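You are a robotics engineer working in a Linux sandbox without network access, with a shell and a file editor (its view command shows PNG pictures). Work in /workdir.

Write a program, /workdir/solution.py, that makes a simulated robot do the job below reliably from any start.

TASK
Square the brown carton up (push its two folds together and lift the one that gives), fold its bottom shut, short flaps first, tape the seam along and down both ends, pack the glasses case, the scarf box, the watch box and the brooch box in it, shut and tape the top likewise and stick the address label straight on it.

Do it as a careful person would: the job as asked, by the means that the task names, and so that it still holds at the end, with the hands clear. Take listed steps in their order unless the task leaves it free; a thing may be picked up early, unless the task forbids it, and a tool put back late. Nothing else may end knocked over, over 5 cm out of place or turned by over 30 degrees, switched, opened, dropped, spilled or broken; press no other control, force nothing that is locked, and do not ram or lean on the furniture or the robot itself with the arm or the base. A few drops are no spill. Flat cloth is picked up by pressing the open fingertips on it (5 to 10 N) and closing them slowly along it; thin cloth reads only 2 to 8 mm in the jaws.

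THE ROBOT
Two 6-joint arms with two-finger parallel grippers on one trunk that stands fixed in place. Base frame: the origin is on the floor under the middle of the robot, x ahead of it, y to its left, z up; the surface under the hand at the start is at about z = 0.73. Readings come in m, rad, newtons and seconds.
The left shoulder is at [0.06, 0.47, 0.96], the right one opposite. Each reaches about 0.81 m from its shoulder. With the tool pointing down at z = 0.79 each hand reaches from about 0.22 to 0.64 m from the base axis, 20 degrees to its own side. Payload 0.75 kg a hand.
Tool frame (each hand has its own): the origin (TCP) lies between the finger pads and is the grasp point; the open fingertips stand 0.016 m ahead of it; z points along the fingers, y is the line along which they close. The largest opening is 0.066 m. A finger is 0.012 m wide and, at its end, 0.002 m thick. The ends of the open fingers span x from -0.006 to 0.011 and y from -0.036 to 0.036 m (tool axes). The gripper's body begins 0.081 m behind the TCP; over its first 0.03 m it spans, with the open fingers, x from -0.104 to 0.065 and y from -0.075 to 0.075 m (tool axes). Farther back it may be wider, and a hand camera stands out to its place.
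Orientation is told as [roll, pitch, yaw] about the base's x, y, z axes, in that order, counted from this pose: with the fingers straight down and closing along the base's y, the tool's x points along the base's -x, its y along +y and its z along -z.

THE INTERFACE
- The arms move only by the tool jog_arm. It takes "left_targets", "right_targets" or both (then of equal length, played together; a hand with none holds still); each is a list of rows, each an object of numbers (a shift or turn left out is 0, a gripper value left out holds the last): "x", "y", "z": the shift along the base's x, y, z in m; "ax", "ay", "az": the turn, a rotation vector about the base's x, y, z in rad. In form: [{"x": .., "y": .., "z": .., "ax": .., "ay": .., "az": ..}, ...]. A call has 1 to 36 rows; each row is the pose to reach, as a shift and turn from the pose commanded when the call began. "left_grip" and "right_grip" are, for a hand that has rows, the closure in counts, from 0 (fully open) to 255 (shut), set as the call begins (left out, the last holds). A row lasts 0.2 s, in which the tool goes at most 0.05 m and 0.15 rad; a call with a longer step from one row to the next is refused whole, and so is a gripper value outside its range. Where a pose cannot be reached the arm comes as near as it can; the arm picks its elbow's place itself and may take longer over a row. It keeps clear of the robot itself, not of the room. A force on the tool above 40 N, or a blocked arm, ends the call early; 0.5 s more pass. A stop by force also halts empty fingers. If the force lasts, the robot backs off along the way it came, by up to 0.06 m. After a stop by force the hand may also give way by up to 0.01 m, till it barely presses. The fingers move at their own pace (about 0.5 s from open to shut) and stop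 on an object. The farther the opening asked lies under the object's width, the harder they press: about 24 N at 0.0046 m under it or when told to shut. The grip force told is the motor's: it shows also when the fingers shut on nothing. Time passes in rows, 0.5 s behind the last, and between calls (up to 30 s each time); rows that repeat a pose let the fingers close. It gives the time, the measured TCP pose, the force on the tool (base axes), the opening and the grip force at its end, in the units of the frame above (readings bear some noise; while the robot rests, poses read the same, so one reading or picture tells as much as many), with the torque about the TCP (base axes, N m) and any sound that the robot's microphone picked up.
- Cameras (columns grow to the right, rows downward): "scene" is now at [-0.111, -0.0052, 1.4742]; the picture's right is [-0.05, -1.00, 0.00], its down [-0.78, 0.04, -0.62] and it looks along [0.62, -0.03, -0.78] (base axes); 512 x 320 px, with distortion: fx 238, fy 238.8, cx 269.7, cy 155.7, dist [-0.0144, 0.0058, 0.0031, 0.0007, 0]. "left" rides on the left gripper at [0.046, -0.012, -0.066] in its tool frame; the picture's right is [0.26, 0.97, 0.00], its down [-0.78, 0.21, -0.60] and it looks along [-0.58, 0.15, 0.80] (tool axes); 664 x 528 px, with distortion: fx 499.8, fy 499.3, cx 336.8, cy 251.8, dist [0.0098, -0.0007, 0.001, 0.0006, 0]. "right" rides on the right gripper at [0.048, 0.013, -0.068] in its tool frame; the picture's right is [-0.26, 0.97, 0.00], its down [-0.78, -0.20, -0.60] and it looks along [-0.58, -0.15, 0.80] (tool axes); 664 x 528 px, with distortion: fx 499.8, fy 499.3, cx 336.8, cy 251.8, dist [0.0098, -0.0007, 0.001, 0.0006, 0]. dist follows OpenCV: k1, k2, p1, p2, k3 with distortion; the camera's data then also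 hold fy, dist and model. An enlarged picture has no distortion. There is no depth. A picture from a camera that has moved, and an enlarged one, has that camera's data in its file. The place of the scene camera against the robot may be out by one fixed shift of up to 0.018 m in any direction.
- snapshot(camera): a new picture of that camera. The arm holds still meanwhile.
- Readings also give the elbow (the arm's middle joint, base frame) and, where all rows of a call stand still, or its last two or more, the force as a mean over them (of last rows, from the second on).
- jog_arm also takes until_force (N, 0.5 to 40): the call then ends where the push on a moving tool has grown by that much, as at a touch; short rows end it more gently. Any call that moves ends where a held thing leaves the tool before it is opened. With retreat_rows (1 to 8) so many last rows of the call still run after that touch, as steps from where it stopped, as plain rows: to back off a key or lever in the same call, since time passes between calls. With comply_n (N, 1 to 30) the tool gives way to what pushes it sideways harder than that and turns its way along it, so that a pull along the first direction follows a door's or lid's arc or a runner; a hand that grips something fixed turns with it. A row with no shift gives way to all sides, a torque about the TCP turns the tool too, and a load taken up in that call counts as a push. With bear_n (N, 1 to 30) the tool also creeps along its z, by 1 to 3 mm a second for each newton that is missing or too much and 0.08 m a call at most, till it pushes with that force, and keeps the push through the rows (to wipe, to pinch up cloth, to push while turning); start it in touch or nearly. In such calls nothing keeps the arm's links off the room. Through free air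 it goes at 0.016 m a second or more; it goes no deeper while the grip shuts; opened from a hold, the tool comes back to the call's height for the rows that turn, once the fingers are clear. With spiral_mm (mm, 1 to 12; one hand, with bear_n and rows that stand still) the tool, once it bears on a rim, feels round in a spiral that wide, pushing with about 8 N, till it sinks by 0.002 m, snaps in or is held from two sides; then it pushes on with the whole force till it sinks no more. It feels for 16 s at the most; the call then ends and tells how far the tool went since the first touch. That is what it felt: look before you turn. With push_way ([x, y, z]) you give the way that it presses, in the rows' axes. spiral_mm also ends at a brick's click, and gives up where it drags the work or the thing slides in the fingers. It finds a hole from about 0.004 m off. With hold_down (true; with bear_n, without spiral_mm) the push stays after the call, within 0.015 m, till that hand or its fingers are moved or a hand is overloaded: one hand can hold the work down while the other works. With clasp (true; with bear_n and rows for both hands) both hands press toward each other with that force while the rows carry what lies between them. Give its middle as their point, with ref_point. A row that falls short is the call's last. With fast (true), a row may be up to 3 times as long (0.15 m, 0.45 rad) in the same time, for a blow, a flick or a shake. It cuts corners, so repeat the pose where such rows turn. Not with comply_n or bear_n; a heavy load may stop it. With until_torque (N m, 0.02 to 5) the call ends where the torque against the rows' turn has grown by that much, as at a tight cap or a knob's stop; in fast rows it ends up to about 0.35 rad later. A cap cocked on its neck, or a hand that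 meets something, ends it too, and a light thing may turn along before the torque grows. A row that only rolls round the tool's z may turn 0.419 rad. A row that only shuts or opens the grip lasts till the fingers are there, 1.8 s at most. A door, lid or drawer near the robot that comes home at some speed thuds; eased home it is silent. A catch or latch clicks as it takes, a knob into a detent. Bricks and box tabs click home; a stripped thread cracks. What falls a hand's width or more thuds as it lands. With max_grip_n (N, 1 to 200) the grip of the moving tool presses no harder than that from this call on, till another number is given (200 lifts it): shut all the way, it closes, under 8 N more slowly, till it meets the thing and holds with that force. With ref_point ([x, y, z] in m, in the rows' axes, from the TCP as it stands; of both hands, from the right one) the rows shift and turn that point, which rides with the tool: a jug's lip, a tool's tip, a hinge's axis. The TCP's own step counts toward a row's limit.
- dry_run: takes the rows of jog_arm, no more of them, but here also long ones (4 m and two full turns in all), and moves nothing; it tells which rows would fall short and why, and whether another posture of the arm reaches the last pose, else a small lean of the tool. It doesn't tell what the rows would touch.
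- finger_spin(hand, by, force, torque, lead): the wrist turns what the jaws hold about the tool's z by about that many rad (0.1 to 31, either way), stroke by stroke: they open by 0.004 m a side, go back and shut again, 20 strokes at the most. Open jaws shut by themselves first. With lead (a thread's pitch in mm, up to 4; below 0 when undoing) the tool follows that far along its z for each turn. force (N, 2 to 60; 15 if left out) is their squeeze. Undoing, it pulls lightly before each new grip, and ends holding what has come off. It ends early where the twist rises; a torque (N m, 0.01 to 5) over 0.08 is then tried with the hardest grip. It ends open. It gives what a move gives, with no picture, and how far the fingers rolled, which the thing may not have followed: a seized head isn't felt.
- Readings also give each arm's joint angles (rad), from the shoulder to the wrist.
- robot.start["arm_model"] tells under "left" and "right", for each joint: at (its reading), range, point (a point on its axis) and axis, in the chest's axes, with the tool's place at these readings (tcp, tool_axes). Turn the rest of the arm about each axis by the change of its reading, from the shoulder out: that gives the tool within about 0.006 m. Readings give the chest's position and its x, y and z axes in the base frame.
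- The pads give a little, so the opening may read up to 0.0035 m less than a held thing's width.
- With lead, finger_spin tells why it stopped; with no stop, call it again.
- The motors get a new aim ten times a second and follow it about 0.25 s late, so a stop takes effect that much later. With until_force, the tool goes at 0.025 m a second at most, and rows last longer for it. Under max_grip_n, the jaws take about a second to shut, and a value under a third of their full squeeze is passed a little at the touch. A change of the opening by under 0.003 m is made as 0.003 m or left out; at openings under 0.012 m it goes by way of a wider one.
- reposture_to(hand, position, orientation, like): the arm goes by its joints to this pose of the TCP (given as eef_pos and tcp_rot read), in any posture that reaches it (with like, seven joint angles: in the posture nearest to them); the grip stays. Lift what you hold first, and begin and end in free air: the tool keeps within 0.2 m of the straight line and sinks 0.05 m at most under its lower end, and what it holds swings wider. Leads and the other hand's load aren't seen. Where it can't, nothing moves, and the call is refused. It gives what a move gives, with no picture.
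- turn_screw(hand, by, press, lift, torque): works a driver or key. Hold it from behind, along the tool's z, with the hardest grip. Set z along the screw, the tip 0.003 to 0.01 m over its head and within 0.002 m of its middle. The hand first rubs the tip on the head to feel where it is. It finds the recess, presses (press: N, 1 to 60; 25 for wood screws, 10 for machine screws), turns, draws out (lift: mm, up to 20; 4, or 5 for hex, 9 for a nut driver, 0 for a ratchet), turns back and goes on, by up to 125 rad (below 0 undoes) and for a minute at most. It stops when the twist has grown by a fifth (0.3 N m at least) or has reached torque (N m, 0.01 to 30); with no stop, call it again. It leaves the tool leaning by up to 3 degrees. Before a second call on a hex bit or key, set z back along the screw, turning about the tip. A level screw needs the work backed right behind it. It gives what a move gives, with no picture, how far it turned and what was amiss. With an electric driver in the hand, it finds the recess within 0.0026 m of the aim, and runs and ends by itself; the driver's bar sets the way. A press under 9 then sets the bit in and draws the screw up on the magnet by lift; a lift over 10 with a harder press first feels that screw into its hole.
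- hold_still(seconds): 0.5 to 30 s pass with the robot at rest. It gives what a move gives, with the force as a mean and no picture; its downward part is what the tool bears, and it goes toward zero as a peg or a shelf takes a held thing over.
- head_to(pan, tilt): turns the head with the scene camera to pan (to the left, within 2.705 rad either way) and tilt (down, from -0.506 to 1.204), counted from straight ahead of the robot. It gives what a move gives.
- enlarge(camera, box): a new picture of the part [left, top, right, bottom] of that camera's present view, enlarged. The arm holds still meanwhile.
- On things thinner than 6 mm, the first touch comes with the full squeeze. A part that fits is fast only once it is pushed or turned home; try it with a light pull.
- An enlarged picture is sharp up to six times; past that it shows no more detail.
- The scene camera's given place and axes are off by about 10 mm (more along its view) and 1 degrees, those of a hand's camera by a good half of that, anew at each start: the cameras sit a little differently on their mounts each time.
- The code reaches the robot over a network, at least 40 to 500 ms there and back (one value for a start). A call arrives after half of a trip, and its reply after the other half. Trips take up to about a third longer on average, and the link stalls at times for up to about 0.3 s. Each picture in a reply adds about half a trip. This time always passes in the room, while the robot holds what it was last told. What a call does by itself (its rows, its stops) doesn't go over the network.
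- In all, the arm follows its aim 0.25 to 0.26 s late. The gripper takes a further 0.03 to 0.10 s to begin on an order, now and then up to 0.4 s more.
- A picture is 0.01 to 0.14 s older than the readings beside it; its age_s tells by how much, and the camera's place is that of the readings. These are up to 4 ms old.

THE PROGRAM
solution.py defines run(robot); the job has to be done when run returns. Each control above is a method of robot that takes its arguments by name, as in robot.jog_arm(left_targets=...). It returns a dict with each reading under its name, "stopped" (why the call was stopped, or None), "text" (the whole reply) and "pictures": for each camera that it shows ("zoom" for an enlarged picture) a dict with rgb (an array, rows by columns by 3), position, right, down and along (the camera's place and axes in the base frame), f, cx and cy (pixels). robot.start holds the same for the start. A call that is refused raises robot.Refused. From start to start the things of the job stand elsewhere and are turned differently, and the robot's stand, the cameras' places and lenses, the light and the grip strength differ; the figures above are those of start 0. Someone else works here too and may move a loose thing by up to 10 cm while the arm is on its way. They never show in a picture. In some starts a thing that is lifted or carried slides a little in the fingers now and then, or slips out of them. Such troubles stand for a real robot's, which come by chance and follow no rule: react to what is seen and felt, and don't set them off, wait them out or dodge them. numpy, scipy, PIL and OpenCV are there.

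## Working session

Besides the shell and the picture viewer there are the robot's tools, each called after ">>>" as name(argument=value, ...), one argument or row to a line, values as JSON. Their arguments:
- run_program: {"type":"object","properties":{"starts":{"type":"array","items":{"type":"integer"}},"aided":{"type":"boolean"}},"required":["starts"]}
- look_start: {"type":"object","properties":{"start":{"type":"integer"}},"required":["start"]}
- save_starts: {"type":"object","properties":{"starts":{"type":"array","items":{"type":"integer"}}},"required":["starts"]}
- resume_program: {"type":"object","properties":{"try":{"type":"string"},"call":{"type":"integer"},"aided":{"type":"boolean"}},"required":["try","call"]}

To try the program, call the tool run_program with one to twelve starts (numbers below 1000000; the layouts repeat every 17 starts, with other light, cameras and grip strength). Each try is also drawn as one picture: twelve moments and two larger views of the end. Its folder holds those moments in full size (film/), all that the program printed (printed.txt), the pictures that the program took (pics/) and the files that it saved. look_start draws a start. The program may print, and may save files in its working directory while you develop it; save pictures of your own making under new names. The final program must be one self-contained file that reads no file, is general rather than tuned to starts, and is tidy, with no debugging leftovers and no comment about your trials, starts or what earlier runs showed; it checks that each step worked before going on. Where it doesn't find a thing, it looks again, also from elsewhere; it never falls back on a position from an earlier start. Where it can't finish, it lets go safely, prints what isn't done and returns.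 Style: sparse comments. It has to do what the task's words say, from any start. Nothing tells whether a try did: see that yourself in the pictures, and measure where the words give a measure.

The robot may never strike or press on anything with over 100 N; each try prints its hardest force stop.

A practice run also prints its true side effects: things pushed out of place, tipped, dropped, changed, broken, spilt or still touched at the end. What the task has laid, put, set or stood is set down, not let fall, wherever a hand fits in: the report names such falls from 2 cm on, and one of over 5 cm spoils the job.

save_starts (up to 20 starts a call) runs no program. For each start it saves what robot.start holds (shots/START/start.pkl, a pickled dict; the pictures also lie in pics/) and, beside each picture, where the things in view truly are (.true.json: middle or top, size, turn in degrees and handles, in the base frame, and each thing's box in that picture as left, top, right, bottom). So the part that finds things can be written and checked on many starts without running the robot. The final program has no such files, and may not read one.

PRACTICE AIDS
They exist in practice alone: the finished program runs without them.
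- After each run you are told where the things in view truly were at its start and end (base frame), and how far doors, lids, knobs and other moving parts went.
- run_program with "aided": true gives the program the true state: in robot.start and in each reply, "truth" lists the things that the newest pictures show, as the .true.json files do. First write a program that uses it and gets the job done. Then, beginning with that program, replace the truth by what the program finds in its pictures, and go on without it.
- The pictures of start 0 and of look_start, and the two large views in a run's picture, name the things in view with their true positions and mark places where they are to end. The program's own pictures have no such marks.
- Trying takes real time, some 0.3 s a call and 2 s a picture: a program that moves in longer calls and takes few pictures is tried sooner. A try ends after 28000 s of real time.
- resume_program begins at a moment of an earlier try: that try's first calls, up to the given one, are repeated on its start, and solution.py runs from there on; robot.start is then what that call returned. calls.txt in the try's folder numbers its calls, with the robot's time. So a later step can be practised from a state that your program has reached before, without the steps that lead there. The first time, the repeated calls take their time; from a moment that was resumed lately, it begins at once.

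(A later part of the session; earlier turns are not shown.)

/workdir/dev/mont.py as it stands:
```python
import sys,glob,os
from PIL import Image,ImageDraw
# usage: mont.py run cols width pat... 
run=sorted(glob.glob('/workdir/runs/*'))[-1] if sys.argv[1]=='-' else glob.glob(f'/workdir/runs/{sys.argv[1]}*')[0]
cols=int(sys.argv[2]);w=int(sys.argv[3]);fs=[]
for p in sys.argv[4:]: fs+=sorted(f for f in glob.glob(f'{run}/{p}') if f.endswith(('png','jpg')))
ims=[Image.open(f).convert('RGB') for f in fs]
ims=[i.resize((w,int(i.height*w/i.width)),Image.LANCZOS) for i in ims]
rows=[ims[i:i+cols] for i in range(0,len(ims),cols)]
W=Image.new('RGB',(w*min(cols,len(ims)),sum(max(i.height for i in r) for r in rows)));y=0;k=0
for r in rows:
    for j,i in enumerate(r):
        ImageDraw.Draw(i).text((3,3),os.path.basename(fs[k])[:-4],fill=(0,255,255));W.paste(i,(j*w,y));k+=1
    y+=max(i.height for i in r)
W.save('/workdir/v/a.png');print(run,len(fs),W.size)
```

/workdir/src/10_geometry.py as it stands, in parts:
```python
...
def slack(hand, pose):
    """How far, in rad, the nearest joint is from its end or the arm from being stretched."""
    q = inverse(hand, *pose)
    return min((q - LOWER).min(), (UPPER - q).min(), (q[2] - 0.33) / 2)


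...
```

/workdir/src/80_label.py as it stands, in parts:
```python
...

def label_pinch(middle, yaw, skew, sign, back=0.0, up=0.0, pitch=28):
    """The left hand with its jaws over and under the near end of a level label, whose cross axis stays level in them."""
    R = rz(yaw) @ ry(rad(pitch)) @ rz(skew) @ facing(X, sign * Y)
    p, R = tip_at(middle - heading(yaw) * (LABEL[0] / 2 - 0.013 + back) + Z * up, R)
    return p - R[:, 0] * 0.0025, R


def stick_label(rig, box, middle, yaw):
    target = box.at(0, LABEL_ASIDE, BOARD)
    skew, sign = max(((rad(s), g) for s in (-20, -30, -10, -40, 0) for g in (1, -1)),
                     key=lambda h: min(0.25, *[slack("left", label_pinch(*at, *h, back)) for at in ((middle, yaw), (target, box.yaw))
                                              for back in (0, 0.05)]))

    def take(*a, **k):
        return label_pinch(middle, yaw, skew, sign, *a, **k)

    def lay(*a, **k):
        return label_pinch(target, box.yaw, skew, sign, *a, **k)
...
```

```bash
cd /workdir && cat src/30_calibration.py src/50_carton.py
```

```text
# Calibration: joint offsets and camera mounts from what all three cameras see of the table

SURVEY = {"left": vec((0.11, -0.28, 2.42, 1.01, 1.16, -0.3), (1.33, 0.92, 0.89, -1.2, 1.72, -1.37),
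                      (1.33, -0.1, 2.16, -1.02, 1.24, -0.49), (1.03, 0.3, 1.93, -1.6, 0.4, -0.43),
                      (0.45, 0.44, 1.44, 0.97, 0.75, 2.37), (1.12, 0.69, 0.96, 0.1, 1.03, 1.13)),
          "right": vec((0.27, 0.72, 1.27, 1.14, 1.66, 0.23), (0.22, -0.51, 2.61, 1.64, 0.7, 0.59),
                       (-0.1, 0.04, 1.79, 0.41, 1.62, -0.64), (0.82, 0.27, 1.62, -0.2, 0.86, -1.31),
                       (1.17, 0.93, 0.92, -1.23, 1.67, -1.93), (1.38, 0.33, 1.81, -1.51, 0.72, -2.12))}


def survey(rig):
    rig.now = rig.robot.head_to(pan=-0.15, tilt=0.87)
    rig.park(*HANDS)
    views = [rig.zoom(vec(0.48, y, TABLE), 3.3) for y in (0.12, -0.33)]
    for hand in HANDS:
        for q in SURVEY[hand]:
            rig.go(hand, forward(hand, q), grip=0.066)
            views.append(rig.look(hand))
        rig.park(hand)
    return views


def landmarks(view):
    """Spots of a picture, found in its view from above: their rays in camera axes, places and descriptors."""
    grid = plane(vec(0.8, 0.45, 0.745), -X * 0.001, -Y * 0.001, 600, 1100)
    grey = view.sample(grid, cv2.cvtColor(view.rgb, cv2.COLOR_RGB2GRAY))
    usable = view.sees(grid, 6) & (np.linalg.norm(grid - view.place, axis=-1) < view.focal[0] * 0.0016)
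    grey = np.clip(grey * (150 / max(np.median(grey[usable]), 20)), 0, 255).astype(np.uint8)
    usable = cv2.erode(usable.astype(np.uint8), np.ones((11, 11), np.uint8))
    sift = cv2.SIFT_create(900, contrastThreshold=0.008)
    spots = {k.pt: k for k in sift.detect(grey, usable) if k.size < 22}
    for k in spots.values():
        k.angle = 0
    spots, looks = sift.compute(grey, list(spots.values()))
    if not spots:
        return np.zeros((0, 3)), np.zeros((0, 3)), np.zeros((0, 128))
    uv = vec([k.pt for k in spots]) - 0.25
    places = grid[0, 0] - 0.001 * (uv[:, 1:] * X + uv[:, :1] * Y)
    rays = (places - view.place) @ view.axes
    return rays / np.linalg.norm(rays, axis=1)[:, None], places, np.sqrt(looks / looks.sum(1)[:, None])


def match_views(views):
    """Pairs of rays that may show the same spot, as view numbers and rays."""
    found = [landmarks(v) for v in views]
    pairs = []
    for i, (rays_a, places_a, looks_a) in enumerate(found):
        for j, (rays_b, places_b, looks_b) in enumerate(found[:i]):
            if min(len(rays_a), len(rays_b)) < 3 or views[i].name == views[j].name == "scene":
                continue
            d = np.sqrt(np.maximum(2 - 2 * looks_a @ looks_b.T, 0))
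            d[np.linalg.norm(places_a[:, None, :2] - places_b[:, :2], axis=-1) > 0.09] = 0.7
            best, two = d.argmin(1), np.partition(d, 1, axis=1)
            for a in np.flatnonzero((two[:, 0] < 0.75 * two[:, 1]) & (two[:, 0] < 0.42) & (d.argmin(0)[best] == np.arange(len(best)))):
                pairs.append(((i, a), (j, best[a])))
    return found, pairs


def calibrate(rig, views):
    """Fits the offsets. Gives the number of spots that agree."""
    found, pairs = match_views(views)
    spread = np.r_[[0.015, 0.012, 0.012, 0.04, 0.03, 0.06] * 2, ([0.005] * 3 + [0.01] * 3) * 2, [0.015] * 3, [0.02] * 3]

    def unpack(x):
        x = (x * spread).reshape(5, 6)
        return dict(zip(HANDS, x[:2])), dict(zip(HANDS + ("scene",), x[2:]))

    def misses(x, track, view, ray):
        offset, askew = unpack(x)
        cameras = [rig.camera(v.name, v.given, offset.get(v.name), askew[v.name]) for v in views]
        origin = vec([c[0] for c in cameras])[view]
        way = np.einsum("nij,nj->ni", vec([c[1] for c in cameras])[view], ray)
        across = np.eye(3) - way[:, :, None] * way[:, None]
        lhs, rhs = np.tile(np.diag([0, 0, 1e-4]), (track.max() + 1, 1, 1)), np.tile(1e-4 * 0.75 * Z, (track.max() + 1, 1))
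        np.add.at(lhs, track, across)
        np.add.at(rhs, track, np.einsum("nij,nj->ni", across, origin))
        points = np.linalg.solve(lhs, rhs[..., None])[track, :, 0]
        return np.einsum("nij,nj->ni", across, points - origin), points[:, 2]

    def listed(tracks):
        rows = [(t, i, found[i][0][a]) for t, spots in enumerate(tracks) for i, a in spots]
        return [np.array(column) for column in zip(*rows)]

    def agreeing(tracks, x, limit, band):
        data = listed(tracks)
        miss, height = misses(x, *data)
        bad = set(data[0][(np.linalg.norm(miss, axis=1) > limit) | (abs(height - 0.775) > band)])
        return [t for k, t in enumerate(tracks) if k not in bad]

    def fit(tracks, x, scale):
        data = listed(tracks)

        def residuals(x):
            miss = misses(x, *data)[0] / scale
            size = (miss ** 2).sum(1, keepdims=True) + 1e-12
            return np.r_[(miss * np.sqrt(np.log1p(size) / size)).ravel() * 0.5, x]
        return least_squares(residuals, x, diff_step=None, max_nfev=12).x

    x = np.zeros(len(spread))
    for limit, band, scale in ((0.02, 0.12, 0.004), (0.006, 0.08, 0.0015), (0.002, 0.07, 0.0007)):
        kept = agreeing(pairs, x, limit, band) if pairs else []
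        if len(kept) < 60:
            return 0
        x = fit(kept, x, scale)
    group = {}
    for a, b in agreeing(pairs, x, 0.001, 0.065):
        joined = group.get(a, {a}) | group.get(b, {b})
        group.update(dict.fromkeys(joined, joined))
    tracks = agreeing([sorted(t) for t in {frozenset(t) for t in group.values()}], x, 0.003, 0.065)
    rig.offset, rig.askew = unpack(fit(tracks, x, 0.0006))
    for h in HANDS:
        rig.aim[h] = rig.pose(h)
    for view in views + [rig.overview]:
        view.place, view.axes = rig.camera(view.name, view.given)
    return len(tracks)


# Handling the carton

LONG, SHORT, WALL, FLAP, BOARD = 0.24, 0.17, 0.101, 0.085, 0.0035
FULL = 0.066
HOLD = -0.05


class Box:
    """The squared carton standing with an end up: middle, bearing of its long side and height of its rim."""

    def __init__(self, middle, yaw, rim):
        self.middle, self.yaw, self.rim = vec(middle[0], middle[1], 0), yaw, rim
        self.along, self.across = heading(yaw), heading(yaw + np.pi / 2)

    def at(self, along, across, up=0.0):
        return self.middle + self.along * along + self.across * across + Z * (self.rim + up)

    def near_yaw(self, yaw):
        return Box(self.middle, yaw + wrap(self.yaw - yaw, np.pi), self.rim)

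    def block(self, up=FLAP + 0.005, splay=0.0):
        return block(self.middle, self.yaw, LONG / 2 + 0.005, SHORT / 2 + 0.005 + splay, self.rim + up)

    def splayed(self):
        return {"box": self.block(), "flaps": self.block(0.07, 0.06)}


def roomiest(hand, ways, enough=0.3):
    """Of several ways for a hand, the one that keeps its joints farthest from their ends."""
    def worth(way):
        q = vec([inverse(hand, *pose) for pose in way])
        jump = abs(np.diff(q, axis=0)).max() if len(q) > 1 else 0
        return min(min(slack(hand, pose) for pose in way), enough) - (jump > 2) - 0.02 * abs(q[:, 5]).max() * (enough > 0.2)
    return max(ways, key=worth)


def square_up(rig, middle, left):
    """Pushes the folds of the flat carton together and bends it past square, so that it springs back to square."""
    middle = vec(middle[0], middle[1], TABLE)
    fold, hinge = middle + left * LONG / 2, middle - left * LONG / 2 + Z * BOARD

    def pusher(angle, lean, push=0.0, press=0.0, clear=0.0, above=0.0):
        a = rad(angle)
        corner = hinge + SHORT * (Z * np.sin(a) - left * np.cos(a)) + Z * (BOARD + above) - left * clear
        R = facing(-Z * np.cos(rad(lean)) - left * np.sin(rad(lean)), left)
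        return pressing("right", (corner - R @ vec(0.0095, 0, 0.005), R), unit(fold - corner) * push - Z * press, corner)

    def stopper(push=0.0, press=0.0, clear=0.0, above=0.0, tilt=28):
        point = fold + left * (0.002 + clear) + Z * (0.001 + above)
        R = facing(-left * np.sin(rad(tilt)) - Z * np.cos(rad(tilt)), np.cross(Z, left))
        return pressing("left", tip_at(point, R), -left * push - Z * press, point)

    rig.blocks["clutter"][5] = 0.80
    rig.travel({"left": stopper(clear=0.014, above=0.1), "right": pusher(2, -7, clear=0.014, above=0.1)},
               grips={"left": 0, "right": 0.035})
    rig.follow({"left": [stopper(clear=0.014, above=0.02)], "right": [pusher(2, -7, clear=0.014, above=0.02)]})
    rig.settle(*HANDS)
    rig.follow({"left": [stopper(clear=0.014), stopper(0, 7), stopper(10, 7)],
                "right": [pusher(2, -7, clear=0.014), pusher(2, -7), pusher(2, -7, 11)]}, speed=0.008, rest=1)
    steps = ((7, -7, 11), (12, -7, 10), (20, -7, 8), (30, -3, 6))
    rig.follow({"left": [stopper(s[2], 7) for s in steps], "right": [pusher(*s) for s in steps]}, speed=0.008)
    rig.note(f"raised")
    if now(rig, "left wall") < 10: raise Failed("flat")
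    rig.follow({"left": [stopper(3, 6), stopper(2, 3), stopper(1, 0, -0.002, 0.012, 34), stopper(1, 0, 0.001, 0.022, 40)],
                "right": [pusher(45, 6, 5), pusher(60, 14, 5), pusher(75, 22, 5), pusher(88, 28, 4.5)]}, speed=0.012)
    rig.line("right", pusher(90, 29, 2, 4))
    rig.line("left", stopper(0, 0, 0.03, 0.04, 40), stopper(0, 0, 0.1, 0.14, 40), stopper(0, 0, 0.2, 0.2))
    rig.line("right", *[pusher(a, 25 + (a - 72) / 4, 2, 4) for a in (100, 110, 120, 128, 135)], speed=0.015, rest=2)
    rig.note("overbent")
    rig.robot.hold_still(seconds=15)
    rig.line("right", *[pusher(a, 25 + (a - 72) / 4, above=0.016 * min(1, (135 - a) / 25)) for a in (125, 110, 95, 85)],
             pusher(82, 20, above=0.07), speed=0.02)


def clasp(rig, middle, axis, half, offset, target, target_axis, angle, lift):
    """Takes the carton between the fingertips by two opposite walls, turns it about their axis and sets it down.

    The shut left hand is the pivot and the open right hand does the turning."""
    def hands(centre, n, gap, roll, push=0.0):
        M = turn(n * roll)
        R = facing(n, M @ (Z if abs(angle) > 2 else -Z))
        way = unit(heading(rad(-75)) - n)
        axes = {"left": facing(way * np.cos(tilt) - Z * np.sin(tilt), -Z), "right": turn(R[:, 1] * -tilt * R[2, 0]) @ R}
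        out = {}
        for hand, R in axes.items():
            point, inward = centre + SIDE[hand] * n * (half + gap) + M @ offset, -SIDE[hand] * n
            corner = R @ vec(0.0025, 0, 0) + inward * 0.0075 * abs(inward @ R[:, 0])
            out[hand] = pressing(hand, tip_at(point - corner, R), inward * push, point)
        return out

    def lead(steps, **options):
        return rig.follow({h: [s[h] for s in steps] for h in HANDS}, **options)

    tilt, push = rad(14), 6
    rig.travel(hands(middle + Z * 0.04, axis, 0.035, 0), grips={"left": 0, "right": 0.06})
    lead([hands(middle, axis, 0.015, 0)], speed=0.02)
    rig.settle(*HANDS)
    lead([hands(middle, axis, 0, 0, push)], speed=0.008, rest=1)
    rig.note("clasped")
    top = vec(target[0], target[1], lift)
    steps = [hands(middle + Z * 0.03, axis, 0, 0, push)]
    for t in np.linspace(0, 1, 1 + int(abs(angle) / rad(10)))[1:]:
        s = min(1, 0.3 + 0.7 * abs(angle) * t / rad(30))
        steps.append(hands(middle + (top - middle) * s, unit(axis + (target_axis - axis) * min(1, 2 * t)), 0, angle * t, push))
    lead(steps, speed=0.02, swing=0.1, rest=1)
    rig.note("turned")
    lead([hands(target, target_axis, 0, angle, push)], speed=0.012, rest=1)
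    rig.note("down")
    lead([hands(target, target_axis, 0.012, angle)], speed=0.01)
    lead([hands(target + Z * 0.04, target_axis, 0.05, angle)])


def flap_way(hand, hinge, inward, arc, fingers, opening=FULL, side=1):
    """Poses that lead the leading fingertip round a hinge: (angle from upright, radius, force).

    The finger is on the flap's outside for side 1 and on its inside for side -1."""
    ways = []
    for sign in (1, -1):
        R = facing(fingers, sign * np.cross(Z, inward))
        finger = R @ vec(0.003, (opening / 2 + 0.001) * np.sign(R[:, 1] @ inward), 0.016)
        way = []
        for angle, radius, force in arc:
            out, onward = Z * np.cos(rad(angle)) + inward * np.sin(rad(angle)), inward * np.cos(rad(angle)) - Z * np.sin(rad(angle))
            point = hinge + out * radius - onward * BOARD * (side > 0)
            way.append(pressing(hand, (point - finger, R), onward * force * side, point))
        ways.append(way)
    return roomiest(hand, ways)


def splay_long_flaps(rig, box):
    """Bends both long flaps outward, so that the hand fits between them. Their edges need not slide on the fingers."""
    box, ways = box.near_yaw(0), {}
    for hand, tilt in (("left", 35), ("right", 25)):
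        tips = [FLAP * heading(-rad(a)) - 0.018 * heading(-rad(max(a, tilt + 5))) for a in (-12, 0, 15, 30, 45, 60, 72, 82)]
        arc = [(np.degrees(bearing(t)), norm(t), 1.5 * (i > 1)) for i, t in enumerate(tips)]
        ways[hand] = flap_way(hand, box.at(0, SIDE[hand] * SHORT / 2), -SIDE[hand] * box.across, arc,
                              slanted(-SIDE[hand] * box.across, tilt), 0.045, -1)
    rig.travel({h: (w[0][0] - w[0][1][:, 2] * 0.05, w[0][1]) for h, w in ways.items()}, grips=dict.fromkeys(HANDS, 0.045))
    rig.settle(*HANDS)
    rig.follow(ways, speed=0.012, rest=2)
    rig.note("splayed")
    rig.robot.hold_still(seconds=8)
    rig.follow({h: [w[-2], w[-3], (w[-3][0] + Z * 0.07, w[-3][1])] for h, w in ways.items()}, speed=0.015)


def fold_short_flaps(rig, box, packed):
    """Both short flaps at once, so that the carton stays put, and well past flat, so that they stay down."""
    box = box.near_yaw(rad(130))
    depth, aside, opening = (124, 0.03, 0) if packed else (140, 0, FULL)
    arc = [(-35, 0.075, 0), (-15, 0.055, 0)] + [(a, 0.045, 2) for a in range(0, depth - 4, 15)] + [(depth, 0.045, 5)]
    fingers = {h: slanted(-SIDE[h] * box.along, 40) for h in HANDS}
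    if packed:
        fingers = {"left": slanted(box.across - 0.5 * box.along, 38), "right": slanted(box.along, 8)}
        arc[0] = (-18, 0.11, 0)
    ways = {h: flap_way(h, box.at(SIDE[h] * LONG / 2, aside, -0.004), -SIDE[h] * box.along, arc, fingers[h], opening) for h in HANDS}
    rig.travel({h: w[0] for h, w in ways.items()}, grips=dict.fromkeys(HANDS, opening))
    rig.follow({h: w[1:2] for h, w in ways.items()})
    rig.settle(*HANDS)
    rig.follow({h: w[2:] for h, w in ways.items()}, speed=0.01, rest=2)
    rig.note("bent")
    rig.robot.hold_still(seconds=10)
    rig.follow({h: [(w[-1][0] + Z * 0.05, w[-1][1]), (w[0][0] + Z * 0.03, w[0][1])] for h, w in ways.items()}, speed=0.02)


def slide(rig, box, target, flap):
    """Pinches an upright flap, given by the way from the middle to it, and slides the carton to the target."""
    angle = wrap(target.yaw - box.yaw)
    stages = [Box(box.middle + (target.middle - box.middle) * t, box.yaw + angle * t, box.rim) for t in np.linspace(0, 1, 10)]
    along, across = flap
    way = roomiest("right", [[(b.at(along * (LONG + BOARD) / 2, across * (SHORT + BOARD) / 2, FLAP - 0.022),
                               facing(-Z, sign * (b.across if along else b.along))) for b in stages] for sign in (1, -1)])
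    rig.go("right", (way[0][0] + Z * 0.06, way[0][1]), grip=0.05)
    rig.line("right", way[0], speed=0.02)
    rig.settle("right")
    rig.grip("right", 0, max_grip_n=200)
    rig.note("pinched")
    rig.line("right", *[(p + Z * 0.003, R) for p, R in way], speed=0.012, swing=0.08)
    rig.settle("right")
    rig.note("swung")
    rig.grip("right", 0.04)
    rig.shift("right", Z * 0.06)


def on_seam(box, along, across=0.0, up=0.0, force=0 * Z):
    """The open left hand with its fingertips astride the seam."""
    way = unit(box.along - box.across)
    R = facing(way * np.sin(rad(42)) - Z * np.cos(rad(42)), -way)
    point = box.at(along, across, BOARD + 0.004 + up)
    return pressing("left", tip_at(point, R), force, point)


def fold_long_flaps(rig, box, packed, along=-0.025):
    """Each hand folds a flap; the left one ends up holding both."""
    R = facing(slanted(box.across, 35), box.across)

    def on_flap(angle, radius):
        return radius * np.sin(rad(angle)) - BOARD * np.cos(rad(angle)), radius * np.cos(rad(angle)) + BOARD * np.sin(rad(angle))

    def right(inward, up, push=1.5, press=0.0, along=along):
        point = box.at(along, inward - SHORT / 2 - 0.008, up + 0.003)
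        return pressing("right", tip_at(point, R), box.across * push - Z * press, point)

    def left(inward, up, push=2.0, press=0.0):
        return on_seam(box, along, SHORT / 2 + 0.031 - inward, up - BOARD, -box.across * push - Z * press)

    def wedge(back, up, push=0.0):
        point = box.at(0, SHORT / 2 - 0.004 - back, up)
        return pressing("right", tip_at(point, facing(slanted(box.across, 56), -box.across)), box.across * push, point)

    outside = (-0.085 if packed else -0.03, 0.055, 0)
    arc = [on_flap(a, 0.07) for a in (-45, -30, -15, 0, 15, 30, 44)[0 if packed else 2:]]
    rig.travel({"left": left(*outside), "right": wedge(0.05, 0.11) if packed else right(*outside)}, grips=dict.fromkeys(HANDS, FULL))
    if packed:
        # The contents keep the short flaps from being bent enough to stay flat, so the right hand holds them down.
        rig.line("right", wedge(0.012, 0.04), speed=0.02)
        rig.settle(*HANDS)
        rig.line("right", wedge(0.008, 0), wedge(0.002, -0.018), speed=0.01, rest=1)
        rig.note("wedged")
        rig.follow({"left": [left(*s) for s in arc], "right": [wedge(0.002, -0.018, 2 * (i > 0)) for i in range(len(arc))]}, speed=0.012)
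        rig.follow({"left": [left(*arc[-1], 3, 1.5)], "right": [wedge(0.002, -0.018, 3)]}, rest=12)
        rig.grip("right", 0.02)
        rig.note("left half")
        rig.follow({"left": [left(*on_flap(a, 0.07), 1, 2) for a in (52, 60, 68)],
                    "right": [wedge(0.015, -0.01), wedge(0.04, 0.005), wedge(0.075, 0.028)]}, speed=0.012)
        rig.note("wedge out")
        rig.follow({"left": [left(*on_flap(a, 0.07), 0, f) for a, f in ((76, 3), (85, 5), (90, 8))],
                    "right": [wedge(0.11, 0.06), wedge(0.14, 0.09), wedge(0.17, 0.12)]}, speed=0.012)
        rig.note("left flat")
        rig.go("right", right(*outside), grip=FULL)
        box = find_box(rig, box)
        rig.line("left", left(0.065, BOARD, 0, 8), speed=0.01)
        rig.line("right", *[right(*s) for s in arc], speed=0.012)
    else:
        rig.settle(*HANDS)
        rig.follow({"left": [left(*s) for s in arc], "right": [right(*s) for s in arc]}, speed=0.012)
    rig.note("half")
    ends = ((60, 1, 2, 0.0), (75, 0.5, 4, 0.03), (90, 0, 9, 0.055))
    rig.follow({"left": [left(*on_flap(90 if packed else a, 0.065), f, 8 if packed else p) for a, f, p, _ in ends],
                "right": [right(*on_flap(a, 0.062), f, p, x) for a, f, p, x in ends]}, speed=0.012, rest=3)
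    rig.note("folded")
    box = find_box(rig, box)
    rig.line("left", left(0.07, BOARD + 0.004, 0, 3), on_seam(box, HOLD + 0.015, 0.02, 0.005, -box.across - Z * 2),
             on_seam(box, HOLD, 0, 0.004, -box.across - Z * 2), speed=0.01, rest=1)
    rig.settle("left", within=0.006)
    rig.note("over")
    rig.line("left", on_seam(box, HOLD, force=-Z * 9), speed=0.01, rest=1)
    rig.note("astride")
    rig.line("right", right(0.06, 0.04, 0, 0, 0.055), right(-0.03, 0.08, 0, 0, 0.055))
    rig.note("held")
    return box
```

```bash
cd /workdir && cat src/60_tape.py src/70_pack.py dev/dry.py; cat dev/last.sh
```

```text
# Taping. The gun's axes: u from handle to roller, v toward the roll, w along the roller; its origin is in the roller.

ROLLER = 0.0125
GUN_GRIP = vec(-0.193, 0.034, -0.009)
GUN_DROOP = rad(45)
GUN_BALLS = vec((0, 0, 0, 0.03), (-0.05, 0.02, 0, 0.03), (-0.108, 0.06, 0, 0.06), (-0.2, 0.034, 0, 0.022), (-0.28, 0.034, 0, 0.022))


def hold_gun(rig, origin, axes):
    rig.gun = origin, axes
    rig.load["right"] = [np.c_[origin + GUN_BALLS[:, :3] @ axes.T, GUN_BALLS[:, 3]]]
    rig.weight["right"] = 3.0, origin + axes @ vec(-0.12, 0.05, 0)


def gun_grasp(origin, yaw):
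    """The hand on the lying gun's handle, and lifted off it."""
    point = origin + rz(yaw) @ GUN_GRIP
    return roomiest("right", [[(point + Z * up, rz(yaw + rad(skew) + np.pi) @ DOWN) for up in (0, 0.15)] for skew in (0, -4, 4, -8, 8)], 0.12)


def gun_arc(origin, yaw):
    """The hand on the gun's handle, from lying flat to raised about the nose, and lifted off."""
    (p, R), _ = gun_grasp(origin, yaw)
    nose = origin + rz(yaw) @ vec(0.005, 0, -0.029)
    way = [(nose + turn(heading(yaw + np.pi / 2) * rad(a)) @ (p - nose), R) for a in (0, 7, 15, 25, 35, 45)]
    return way + [(way[-1][0] + Z * 0.04, R)]


def fetch_gun(rig, origin, yaw):
    """In a light grip the gun's nose stays down as the handle is raised, until the handle rests against the gripper's body."""
    way = gun_arc(origin, yaw)
    p, R = way[0]
    rig.go("right", (p + Z * 0.08, R), grip=0.055)
    rig.line("right", (p + Z * 0.015, R), speed=0.02)
    rig.settle("right")
    rig.line("right", way[0], speed=0.01)
    rig.grip("right", 0, rest=6, max_grip_n=12)
    print(rig.now["right_grip_force"], rig.width("right"))
    rig.weight["right"] = 1.5, np.zeros(3)
    rig.line("right", *way[1:-1], (way[-2][0] + Z * 0.008, R), speed=0.012)
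    rig.grip("right", 0, rest=6, max_grip_n=200)
    print(rig.now["right_grip_force"], rig.width("right"))
    axes = ry(-GUN_DROOP) @ DOWN @ rz(np.pi)
    hold_gun(rig, axes.T @ -GUN_GRIP, axes.T)
    rig.line("right", way[-1], speed=0.02)


def rolling(rig, box, along, up, pitch, twist=0.0, ahead=0.0, press=0.0):
    """The roller's axis across the seam and the gun's nose down by pitch, when its load twists it in the jaws."""
    u = box.along * np.cos(rad(pitch)) - Z * np.sin(rad(pitch))
    axes, point = np.c_[u, np.cross(-box.across, u), -box.across], box.at(along, 0, up)
    grip, axes = point + axes @ GUN_GRIP, axes @ rz(-rad(twist))
    R = axes @ rig.gun[1].T
    return pressing("right", (grip - axes @ GUN_GRIP - R @ rig.gun[0], R), box.along * ahead - Z * press, point)


def beside_seam(box, along, up=0.0, force=0 * Z):
    """The open left hand with both fingertips on the left flap, out of the gun's way."""
    way = unit(box.along * 0.3 - box.across)
    R = facing(way * np.sin(rad(45)) - Z * np.cos(rad(45)), way)
    point = box.at(along, 0.062, BOARD + 0.004 + up)
    return pressing("left", tip_at(point, R), force, point)


def tape_seam(rig, box):
    """Rolls up the far end, along the seam and down the near end, and cuts. The left hand holds the flaps until the tape does."""
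    end, top = LONG / 2 + BOARD + ROLLER, BOARD + ROLLER

    def roll(*steps, speed=0.007, **options):
        rig.line("right", *[rolling(rig, box, *s) for s in steps], speed=speed, swing=0.06, **options)
        rig.note("roll", 3)
        gshow(rig, box)

    rig.go("right", rolling(rig, box, 0.16, 0.05, 90), pace=0.6)
    measure_hold(rig)
    box = find_box(rig, box)
    box = Box(box.middle + box.across * BIAS, box.yaw, box.rim)
    roll((end + 0.025, 0.03, 90), (end + 0.025, -0.055, 90), speed=0.015)
    rig.settle("right")
    roll((end, -0.055, 90), (end, -0.055, 90, 2, -3.5), (end, -0.03, 90, 2, -3.5), (end, -0.005, 90, 2, -3), speed=0.005)
    roll((end, 0.008, 90, 2, -2), (end, top + 0.002, 90, 2, -1, -1), (end - 0.015, top + 0.002, 90, 2), (end - 0.025, top, 88, 2, -1, 4),
         speed=0.005)
    roll((0.03, top, 80, 2, -1, 4))
    rig.line("left", on_seam(box, HOLD), on_seam(box, HOLD - 0.01, 0.02, 0.03), on_seam(box, HOLD - 0.03, 0.1, 0.05), speed=0.02)
    rig.go("left", beside_seam(box, 0, 0.04))
    rig.settle("left")
    rig.line("left", beside_seam(box, 0), beside_seam(box, 0, force=-Z * 9), speed=0.01)
    roll((-0.03, top, 60, 2, -1, 4), (-0.1, top, 35, 2, -1, 4))
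    roll((0.01 - end, top, 33, 3, -1, 3), (-end - 0.012, top, 30, 3), (-end - 0.012, -0.008, 30), (-end, -0.008, 30, -1, 4), speed=0.005)
    roll((-end, -0.05, 30, -1, 4, 1), speed=0.005)
    roll((-end, -0.05, 50, -2, 4, 1), speed=0.005)
    roll((-end - 0.04, -0.045, 50), (-end - 0.05, 0.06, 50), speed=0.015)
    rig.line("left", beside_seam(box, 0), beside_seam(box, 0, 0.05))


def put_gun_back(rig, origin, yaw):
    """Sets the sunken nose down first and lays the handle down round it."""
    way = gun_arc(origin, yaw)[::-1]
    rig.go("right", way[0], pace=0.6)
    rig.line("right", way[1], speed=0.01)
    rig.weight["right"] = 0.0, np.zeros(3)
    rig.line("right", *way[2:], speed=0.01, rest=1, max_grip_n=12)
    rig.grip("right", 0.05, max_grip_n=200)
    rig.load["right"] = ()
    rig.shift("right", Z * 0.08, speed=0.02)


# Packing

SIZES = {"glasses case": (0.145, 0.05, 0.036), "scarf box": (0.125, 0.052, 0.03),
         "watch box": (0.066, 0.054, 0.04), "brooch box": (0.05, 0.05, 0.028)}
SLOTS = {"glasses case": (-0.035, 0.034), "scarf box": (-0.042, -0.034), "watch box": (0.07, -0.034), "brooch box": (0.078, 0.034)}
ITEM_GRIP = 8
FLOOR = TABLE + 2 * BOARD


class Item:
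    """A thing to pack, lying with its long side along yaw."""

    def __init__(self, name, middle, yaw):
        self.name, self.middle, self.yaw = name, vec(middle[0], middle[1], TABLE), yaw
        self.length, self.width, self.height = SIZES[name]

    def block(self):
        return block(self.middle, self.yaw, self.length / 2, self.width / 2, TABLE + self.height)

    def outline(self, grow=0.0):
        u, v = np.meshgrid(np.linspace(-1, 1, 7) * (self.length / 2 + grow), np.linspace(-1, 1, 3) * (self.width / 2 + grow))
        return self.middle + u.reshape(-1, 1) * heading(self.yaw) + v.reshape(-1, 1) * heading(self.yaw + np.pi / 2)

    def grasp(self, turned, tilt, offset=0.0, skew=0.0, roll=0.0):
        """The hand on it, leaning by tilt toward its camera's side. Skew and roll go when the jaws shut."""
        R = rz(self.yaw + turned + skew + np.pi) @ DOWN @ ry(tilt) @ rx(roll)
        pad = self.middle + heading(self.yaw + turned) * offset + Z * (self.height - 0.012)
        return pad - 0.008 * R[:, 2], R

    def holds(self, tilts, loose):
        turns = np.arange(0, 2 * np.pi, np.pi / 2 if self.length == self.width else np.pi)
        misfits = [(0, 0, 0)]
        if loose:
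            misfits = [(o, rad(s), rad(r)) for o in ((0, -0.02, 0.02, -0.04, 0.04) if self.length > 0.1 else (0,))
                       for s in (0, -12, 12) for r in (0, -7, 7, -13, 13)]
        return sorted(((t, rad(a), *m) for t in turns for a in tilts for m in misfits),
                      key=lambda h: abs(h[1]) + 15 * abs(h[2]) + 2 * abs(h[3]) + 3 * abs(h[4]))


def hand_points(opening):
    fingers = [(0.002 + sx * (0.007 + 0.3 * d), sy * (opening / 2 + 0.001 + 0.4 * d), 0.016 - d, 0.001)
               for d in (0, 0.012, 0.025, 0.04) for sx in (-1, 1) for sy in (-1, 1)]
    return np.vstack([fingers, HAND_BALLS[HAND_BALLS[:, 2] < -0.04]])


HAND_POINTS = hand_points(FULL)


def fits(hand, pose, blocks, margin=0.003):
    """Whether the hand can come straight down to this pose."""
    if min(slack(hand, (pose[0] + Z * up, pose[1])) for up in (0, 0.07)) < 0.06:
        return False
    centres, radii = balls(hand, inverse(hand, *pose))
    centres = np.vstack([pose[0] + HAND_POINTS[:, :3] @ pose[1].T, centres[0, len(HAND_BALLS):]])
    return gap_to_blocks(centres, np.r_[HAND_POINTS[:, 3], radii[len(HAND_BALLS):]], blocks) > margin


def packing_hold(item, blocks):
    holds = item.holds((0, 10, 20), False)[::1 if item.length > 0.1 else -1]
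    return next((h for h in holds if fits("right", item.grasp(*h), blocks)), None)


def relay(item, blocks, later, edge):
    """A hand, its hold and a free place for the item, from where the right hand can pack it among the later blocks."""
    places = [Item(item.name, (x, y), a) for x in np.arange(edge + 0.035, 0.47, 0.02) for y in np.arange(-0.02, 0.17, 0.02)
              for a in np.arange(0, np.pi, np.pi / 8)]
    places.sort(key=lambda p: norm((p.middle - vec(edge + 0.06, 0.06, TABLE)) * (1, 0.7, 0)))
    standing = [b for b in blocks + later if b[5] > TABLE]
    places = [p for p in places if p.outline()[:, 0].min() > edge - 0.02 and gap_to_blocks(p.outline(), 0.014, standing) > 0]
    good = {}
    for loose in (False, True):
        for hand in HANDS:
            for hold in item.holds((0, 10, -10, 20, -20, 30, -30, -40), loose):
                if not fits(hand, item.grasp(*hold), blocks, 0.003 - 0.004 * loose):
                    continue
                for k, place in enumerate(places):
                    if k not in good:
                        good[k] = packing_hold(place, later) is not None
                    for flip in (0, np.pi) if good[k] else ():
                        if fits(hand, place.grasp(hold[0] + flip, *hold[1:3]), blocks):
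                            return hand, hold, Item(item.name, place.middle, place.yaw + flip)
    return None


def corners_in_hand(item, hold):
    p, R = item.grasp(*hold[:3])
    low = item.outline()[[0, 6, 14, 20]]
    return (np.vstack([low, low + Z * item.height]) - p) @ R


def slot_pose(box, item, hold):
    """The hand leans away from the walls: the long things go to the near end and the small ones to the far end."""
    along, across = SLOTS[item.name]
    small = along > 0
    R = turn(box.along * rad(12) * np.sign(across)) @ rz(box.yaw + np.pi * small) @ DOWN @ ry(max(hold[1], rad(21) * small))
    corners = corners_in_hand(item, hold) @ R.T
    point = box.at(along, across) - corners.mean(0)
    return vec(point[0], point[1], FLOOR + 0.004 - corners[:, 2].min()), R


def take(rig, hand, item, hold):
    p, R = item.grasp(*hold)
    rig.go(hand, (p + Z * 0.07, R), grip=FULL)
    rig.line(hand, (p + Z * 0.03, R), speed=0.02)
    rig.settle(hand, within=0.0015)
    rig.line(hand, (p + Z * 0.01, R), speed=0.01)
    rig.note("touch")
    rig.line(hand, (p, R), speed=0.01)
    rig.grip(hand, 0, rest=8, max_grip_n=ITEM_GRIP)
    rig.note("gripped")
    corners = corners_in_hand(item, hold)
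    middles = [corners[[0, 2, 4, 6]].mean(0), corners.mean(0), corners[[1, 3, 5, 7]].mean(0)]
    rig.load[hand] = [np.c_[middles, np.full(3, 0.03)]]
    rig.line(hand, (p + Z * 0.07, R), speed=0.015)
    rig.note("lifted")


def let_go(rig, hand, item):
    rig.grip(hand, min(item.width + 0.009, FULL), rest=3)
    rig.load[hand] = ()


def put_down(rig, hand, place, hold):
    p, R = place.grasp(*hold[:3])
    rig.go(hand, (p + Z * 0.07, R), pace=0.7)
    rig.line(hand, (p + Z * 0.015, R), speed=0.015)
    rig.settle(hand)
    rig.line(hand, (p + Z * 0.001, R), speed=0.008)
    let_go(rig, hand, place)
    rig.line(hand, (p + Z * 0.07, R), speed=0.02)


def put_in(rig, box, item, hold):
    p, R = slot_pose(box, item, hold)
    middle = box.at(-0.1 * 0 + 0.6 * SLOTS[item.name][0], 0.3 * SLOTS[item.name][1])
    high = vec(p[0], p[1], 0) + middle - box.at(*SLOTS[item.name]) + Z * (box.rim + FLAP + 0.06), R
    rig.go("right", high, pace=0.7)
    rig.settle("right")
    rig.line("right", (high[0] - Z * 0.09, R), (p + Z * 0.05, R), speed=0.015)
    rig.settle("right")
    rig.line("right", (p, R), speed=0.008, rest=1)
    rig.note("in")
    let_go(rig, "right", item)
    rig.note("released")
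    rig.line("right", (p + Z * 0.04, R), (high[0] - Z * 0.09, R), high, speed=0.02)


def pack(rig, box, fixed, edge):
    left = set(SIZES)
    while left:
        items = find_items(rig, left)
        rig.blocks.update(box.splayed())

        def blocks(name):
            return list(ROOM.values()) + fixed + list(box.splayed().values()) + [i.block() for n, i in items.items() if n != name]

        order = sorted(items.values(), key=lambda i: norm(i.middle - vec(edge + 0.04, 0.05, TABLE)))
        item = next((i for i in order if packing_hold(i, blocks(i.name))), None)
        if item:
            hold = packing_hold(item, blocks(item.name))
            print("pack", item.name, np.degrees(hold))
            rig.park("left")
            take(rig, "right", item, hold)
            box = find_box(rig, box)
            put_in(rig, box, item, hold)
            left.discard(item.name)
            rig.park("right")
            continue
        item, plan = next(((i, plan) for i in order if (plan := relay(i, blocks(i.name), blocks(i.name), edge))), (None, None))
        if not plan:
            raise Failed("no way to take the " + " or the ".join(left))
        hand, hold, place = plan
        print("relay", item.name, hand, np.degrees(hold), place.middle, np.degrees(place.yaw))
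        take(rig, hand, item, hold)
        put_down(rig, hand, place, hold)
        rig.park(hand)
    return box
"""offline kinematic stand-in for the robot: checks reach, routes and clearance"""
import sys; sys.path.insert(0,'/workdir/dev')
from env import *
import env
class Fake:
    class Refused(Exception): pass
    def __init__(s,k=1):
        s.start=pickle.load(open(f'/workdir/shots/{k}/start.pkl','rb')); s.r=dict(s.start); s.t=0; s.n=0; s.reset(); s.fresh=s.truth={}
        s.cmd={h:(vec(s.r[h+'_eef_pos']),Rotation.from_euler('xyz',s.r[h+'_tcp_rot']).as_matrix()@DOWN) for h in HANDS}
        for h in HANDS: s.put(h,s.cmd[h])
    def reset(s): s.low={h:9 for h in HANDS}; s.gap=9; s.room=9
    def put(s,h,pose):
        s.cmd[h]=pose; q=inverse(h,*pose); s.r[h+'_eef_pos']=pose[0]; s.r[h+'_tcp_rot']=Rotation.from_matrix(pose[1]@DOWN).as_euler('xyz'); s.r[h+'_joint angles']=np.insert(q,2,0)
    def reply(s): s.n+=1; return dict(s.r,stopped=None,text='',time=s.t)
    def jog_arm(s,**o):
        base=dict(s.cmd); n=max(len(o.get(h+'_targets',[])) for h in HANDS)
        for i in range(n):
            for h in HANDS:
                if h+'_targets' in o:
                    r=o[h+'_targets'][i]; s.put(h,(base[h][0]+vec(r['x'],r['y'],r['z']),turn(vec(r['ax'],r['ay'],r['az']))@base[h][1])); s.low[h]=min(s.low[h],slack(h,s.cmd[h]))
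            B=[balls(h,inverse(h,*s.cmd[h]),s.rig.load[h]) for h in HANDS]
            s.gap=min(s.gap,gap_between(*B)[0]); s.room=min(s.room,*[gap_to_blocks(*b,[ROOM[k] for k in('platform','mast','left base','right base')])[0] for b in B])
        s.t+=0.2*n+0.8; return s.reply()
    def hold_still(s,seconds): s.t+=seconds; return s.reply()
    def reposture_to(s,**o): return s.reply()
def dry(k=1):
    f=Fake(k); rig=Rig(f); f.rig=rig
    def note(tag,**k):
        print(f'  {tag}: slack l {f.low["left"]:.2f} r {f.low["right"]:.2f} gap {f.gap*1000:.0f} room {f.room*1000:.0f} t={f.t:.0f}'); f.reset()
    rig.note=note; rig.settle=lambda *a,**k:None; env.find_box=lambda rig,box:box
    rig.allowance=lambda h,q:0
    return rig
#!/bin/bash
# last.sh N cols width [pattern] : montage of the last N pictures of the newest run
r=$(ls -d /workdir/runs/* | tail -1)
python3 /workdir/dev/mont.py - $2 $3 $(ls $r/pics | grep "${4:-zoom}.*png" | sort -n | tail -$1 | sed 's|^|pics/|')
```

```bash
cd /workdir && python3 - <<'E'
import re
s=open('src/80_label.py').read()
old=s[s.index("    skew, sign = max("):s.index("    def take(")]
new='''    skew = max(rad(np.arange(-25, 6, 5)), key=lambda s: min(slack("left", label_pinch(*at, s, back, up)) for at in ((middle, yaw), (target, box.yaw))
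                                                            for back, up in ((0, 0), (0.05, 0), (0, 0.1))))
    print("skew", np.degrees(skew))

'''
s=s.replace(old,new).replace("skew, sign, back","skew, back").replace("sign * Y","Y").replace("skew, sign, *a","skew, *a")
open('src/80_label.py','w').write(s)
E
cat src/80_label.py | head -30
```

```text
# Labelling

LABEL = 0.114, 0.076
LABEL_HEIGHT = 0.805
LABEL_ASIDE = 0.04


def label_pinch(middle, yaw, skew, back=0.0, up=0.0, pitch=28):
    """The left hand with its jaws over and under the near end of a level label, whose cross axis stays level in them."""
    R = rz(yaw) @ ry(rad(pitch)) @ rz(skew) @ facing(X, Y)
    p, R = tip_at(middle - heading(yaw) * (LABEL[0] / 2 - 0.013 + back) + Z * up, R)
    return p - R[:, 0] * 0.0025, R


def stick_label(rig, box, middle, yaw):
    target = box.at(0, LABEL_ASIDE, BOARD)
    skew = max(rad(np.arange(-25, 6, 5)), key=lambda s: min(slack("left", label_pinch(*at, s, back, up)) for at in ((middle, yaw), (target, box.yaw))
                                                            for back, up in ((0, 0), (0.05, 0), (0, 0.1))))
    print("skew", np.degrees(skew))

    def take(*a, **k):
        return label_pinch(middle, yaw, skew, *a, **k)

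    def lay(*a, **k):
        return label_pinch(target, box.yaw, skew, *a, **k)

    def press(along, up, force=0.0):
        point = target + box.along * along + Z * up
```

>>> resume_program(
  try="061_start1",
  call=469,
  aided=true,
)

```text
start 1: the program ran to its end; ended at 1144 s after 51 calls; force stops 0; side effects: none; picture: runs/065_start1/film.png
truly, at the start (base frame, m): brown carton middle [0.437, -0.145, 0.732], turned -90.0 degrees; glasses case middle [0.403, 0.105, 0.748], turned -89.0 degrees; brown carton inside top [0.392, -0.145, 0.818], turned -90.0 degrees; scarf box middle [0.487, 0.105, 0.745], turned -92.0 degrees; watch box middle [0.303, 0.233, 0.75], turned -132.0 degrees; brooch box middle [0.282, 0.145, 0.744], turned -100.0 degrees; address label middle [0.6, 0.115, 0.805], turned -90.0 degrees; brown carton back bottom flap middle [0.343, -0.315, 0.742], turned to 0.0 degrees (shut 90.0, open 0.0); brown carton back wall middle [0.437, -0.315, 0.742], turned to 178.0 degrees (shut 90.0, open 0.0); brown carton front bottom flap middle [0.343, -0.145, 0.732], turned to 0.0 degrees (shut 90.0, open 0.0); brown carton left bottom flap middle [0.347, -0.11, 0.739], turned to 0.0 degrees (shut 90.0, open 0.0); brown carton left wall middle [0.437, -0.11, 0.739], turned to 2.0 degrees (shut 90.0, open 0.0); brown carton back top flap middle [0.531, -0.315, 0.742], turned to 0.0 degrees (shut 90.0, open 0.0); brown carton front top flap middle [0.531, -0.145, 0.732], turned to 0.0 degrees (shut 90.0, open 0.0); brown carton left top flap middle [0.527, -0.11, 0.739], turned to 0.0 degrees (shut 90.0, open 0.0); red tape gun middle [0.451, -0.566, 0.759], turned 10.0 degrees
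truly, at the end (base frame, m): brown carton middle [0.373, -0.24, 0.782], turned 163.0 degrees; address label middle [0.411, -0.119, 0.835], turned -107.0 degrees; battery pack middle [0.342, 0.49, 0.753], turned -86.0 degrees; purple turntable middle [0.332, 0.655, 0.739], turned -90.0 degrees; red tape gun middle [0.462, -0.574, 0.759], turned 9.0 degrees; side rail middle [0.517, 0.512, 0.747], turned -90.0 degrees; side rail middle [0.517, 0.462, 0.747], turned -90.0 degrees; light bar middle [0.517, 0.411, 0.752], turned 0.0 degrees; bar rest middle [0.517, 0.4, 0.736], turned -90.0 degrees; light bar middle [0.517, 0.359, 0.752], turned 0.0 degrees; orange t-shirt middle [0.54, -0.809, 0.76], its own corners (two of the hem, then the upper outer ends) [[0.554, -0.843, 0.737], [0.557, -0.816, 0.731], [0.625, -0.751, 0.731], [0.439, -0.837, 0.731]], the middle of its top edge [0.522, -0.765, 0.732], 21% lying open; phone bridge middle [0.517, 0.295, 0.747], turned -90.0 degrees
truly, parts that move: brown carton back bottom flap turns from 90 (shut) to 0 (open) degrees: 0 at the start, 0 to 0 on the way, 0 at the end; brown carton back wall turns from 90 (shut) to 0 (open) degrees: 178 at the start, 88 to 178 on the way, 88 at the end; brown carton front bottom flap turns from 90 (shut) to 0 (open) degrees: 0 at the start, 0 to 0 on the way, 0 at the end; brown carton left bottom flap turns from 90 (shut) to 0 (open) degrees: 0 at the start, 0 to 89.7 on the way, 89.7 at the end; brown carton left wall turns from 90 (shut) to 0 (open) degrees: 2 at the start, 2 to 92 on the way, 92 at the end; brown carton back top flap turns from 90 (shut) to 0 (open) degrees: 0 at the start, 0 to 90.3 on the way, 90.2 at the end; brown carton front top flap turns from 90 (shut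) to 0 (open) degrees: 0 at the start, 0 to 90.2 on the way, 90.1 at the end; brown carton left top flap turns from 90 (shut) to 0 (open) degrees: 0 at the start, 0 to 90 on the way, 89.9 at the end
resumed, mismatch 0.4
skew -10.0
shut tip [0.56  0.112 0.811] w 0.0 ([0.602, 0.115, 0.814], -90.0, 0, [0.805, 0.822])
up tip [0.546 0.112 0.908] w 0.0 ([0.578, 0.115, 0.883], -90.0, 41, [0.848, 0.918])
(-0.026, 0.062) tip [ 0.396 -0.118  0.901] w 0.0 ([0.427, -0.125, 0.876], -107.0, 42, [0.841, 0.911])
(-0.016, 0.045) tip [ 0.387 -0.116  0.884] w 0.0 ([0.423, -0.124, 0.864], -107.0, 33, [0.835, 0.894])
(-0.005, 0.025) tip [ 0.376 -0.112  0.865] w 0.0 ([0.416, -0.121, 0.855], -107.0, 20, [0.835, 0.874])
(0, 0.008) tip [ 0.371 -0.111  0.849] w 0.0 ([0.413, -0.121, 0.847], -107.0, 6, [0.835, 0.859])
MARK label laid call 497 t=1100.6
pressed tip [ 0.37  -0.11   0.845] w 0.0 ([0.413, -0.119, 0.845], -107.0, 3, [0.834, 0.855])
opened tip [ 0.37  -0.109  0.849] w 0.008 ([0.413, -0.119, 0.845], -107.0, 1, [0.834, 0.855])
out tip [ 0.341 -0.102  0.849] w 0.008 ([0.411, -0.119, 0.835], -107.0, 1, [0.834, 0.836])
press tip [ 0.432 -0.128  0.834] w 0.008 ([0.411, -0.119, 0.835], -107.0, 0, [0.834, 0.835])
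press tip [ 0.412 -0.122  0.833] w 0.008 ([0.411, -0.119, 0.835], -107.0, 0, [0.834, 0.835])
press tip [ 0.394 -0.117  0.834] w 0.008 ([0.411, -0.119, 0.835], -107.0, 0, [0.834, 0.835])
press tip [ 0.375 -0.111  0.833] w 0.008 ([0.411, -0.119, 0.835], -107.0, 0, [0.834, 0.835])
```

```bash
cd /workdir && ls runs/065_start1/pics | tail -30 | tr '\n' ' '; dev/last.sh 16 4 400 "\(zoom\|right\)"
```

```text
560_zoom.json 560_zoom.png 562_right.json 562_right.png 563_zoom.json 563_zoom.png 565_right.json 565_right.png 566_zoom.json 566_zoom.png 568_right.json 568_right.png 569_zoom.json 569_zoom.png 576_zoom.json 576_zoom.png 579_zoom.json 579_zoom.png 581_zoom.json 581_zoom.png 585_zoom.json 585_zoom.png 587_zoom.json 587_zoom.png 589_zoom.json 589_zoom.png 591_zoom.json 591_zoom.png 594_zoom.json 594_zoom.png /workdir/runs/065_start1 16 (1600, 1136)
```

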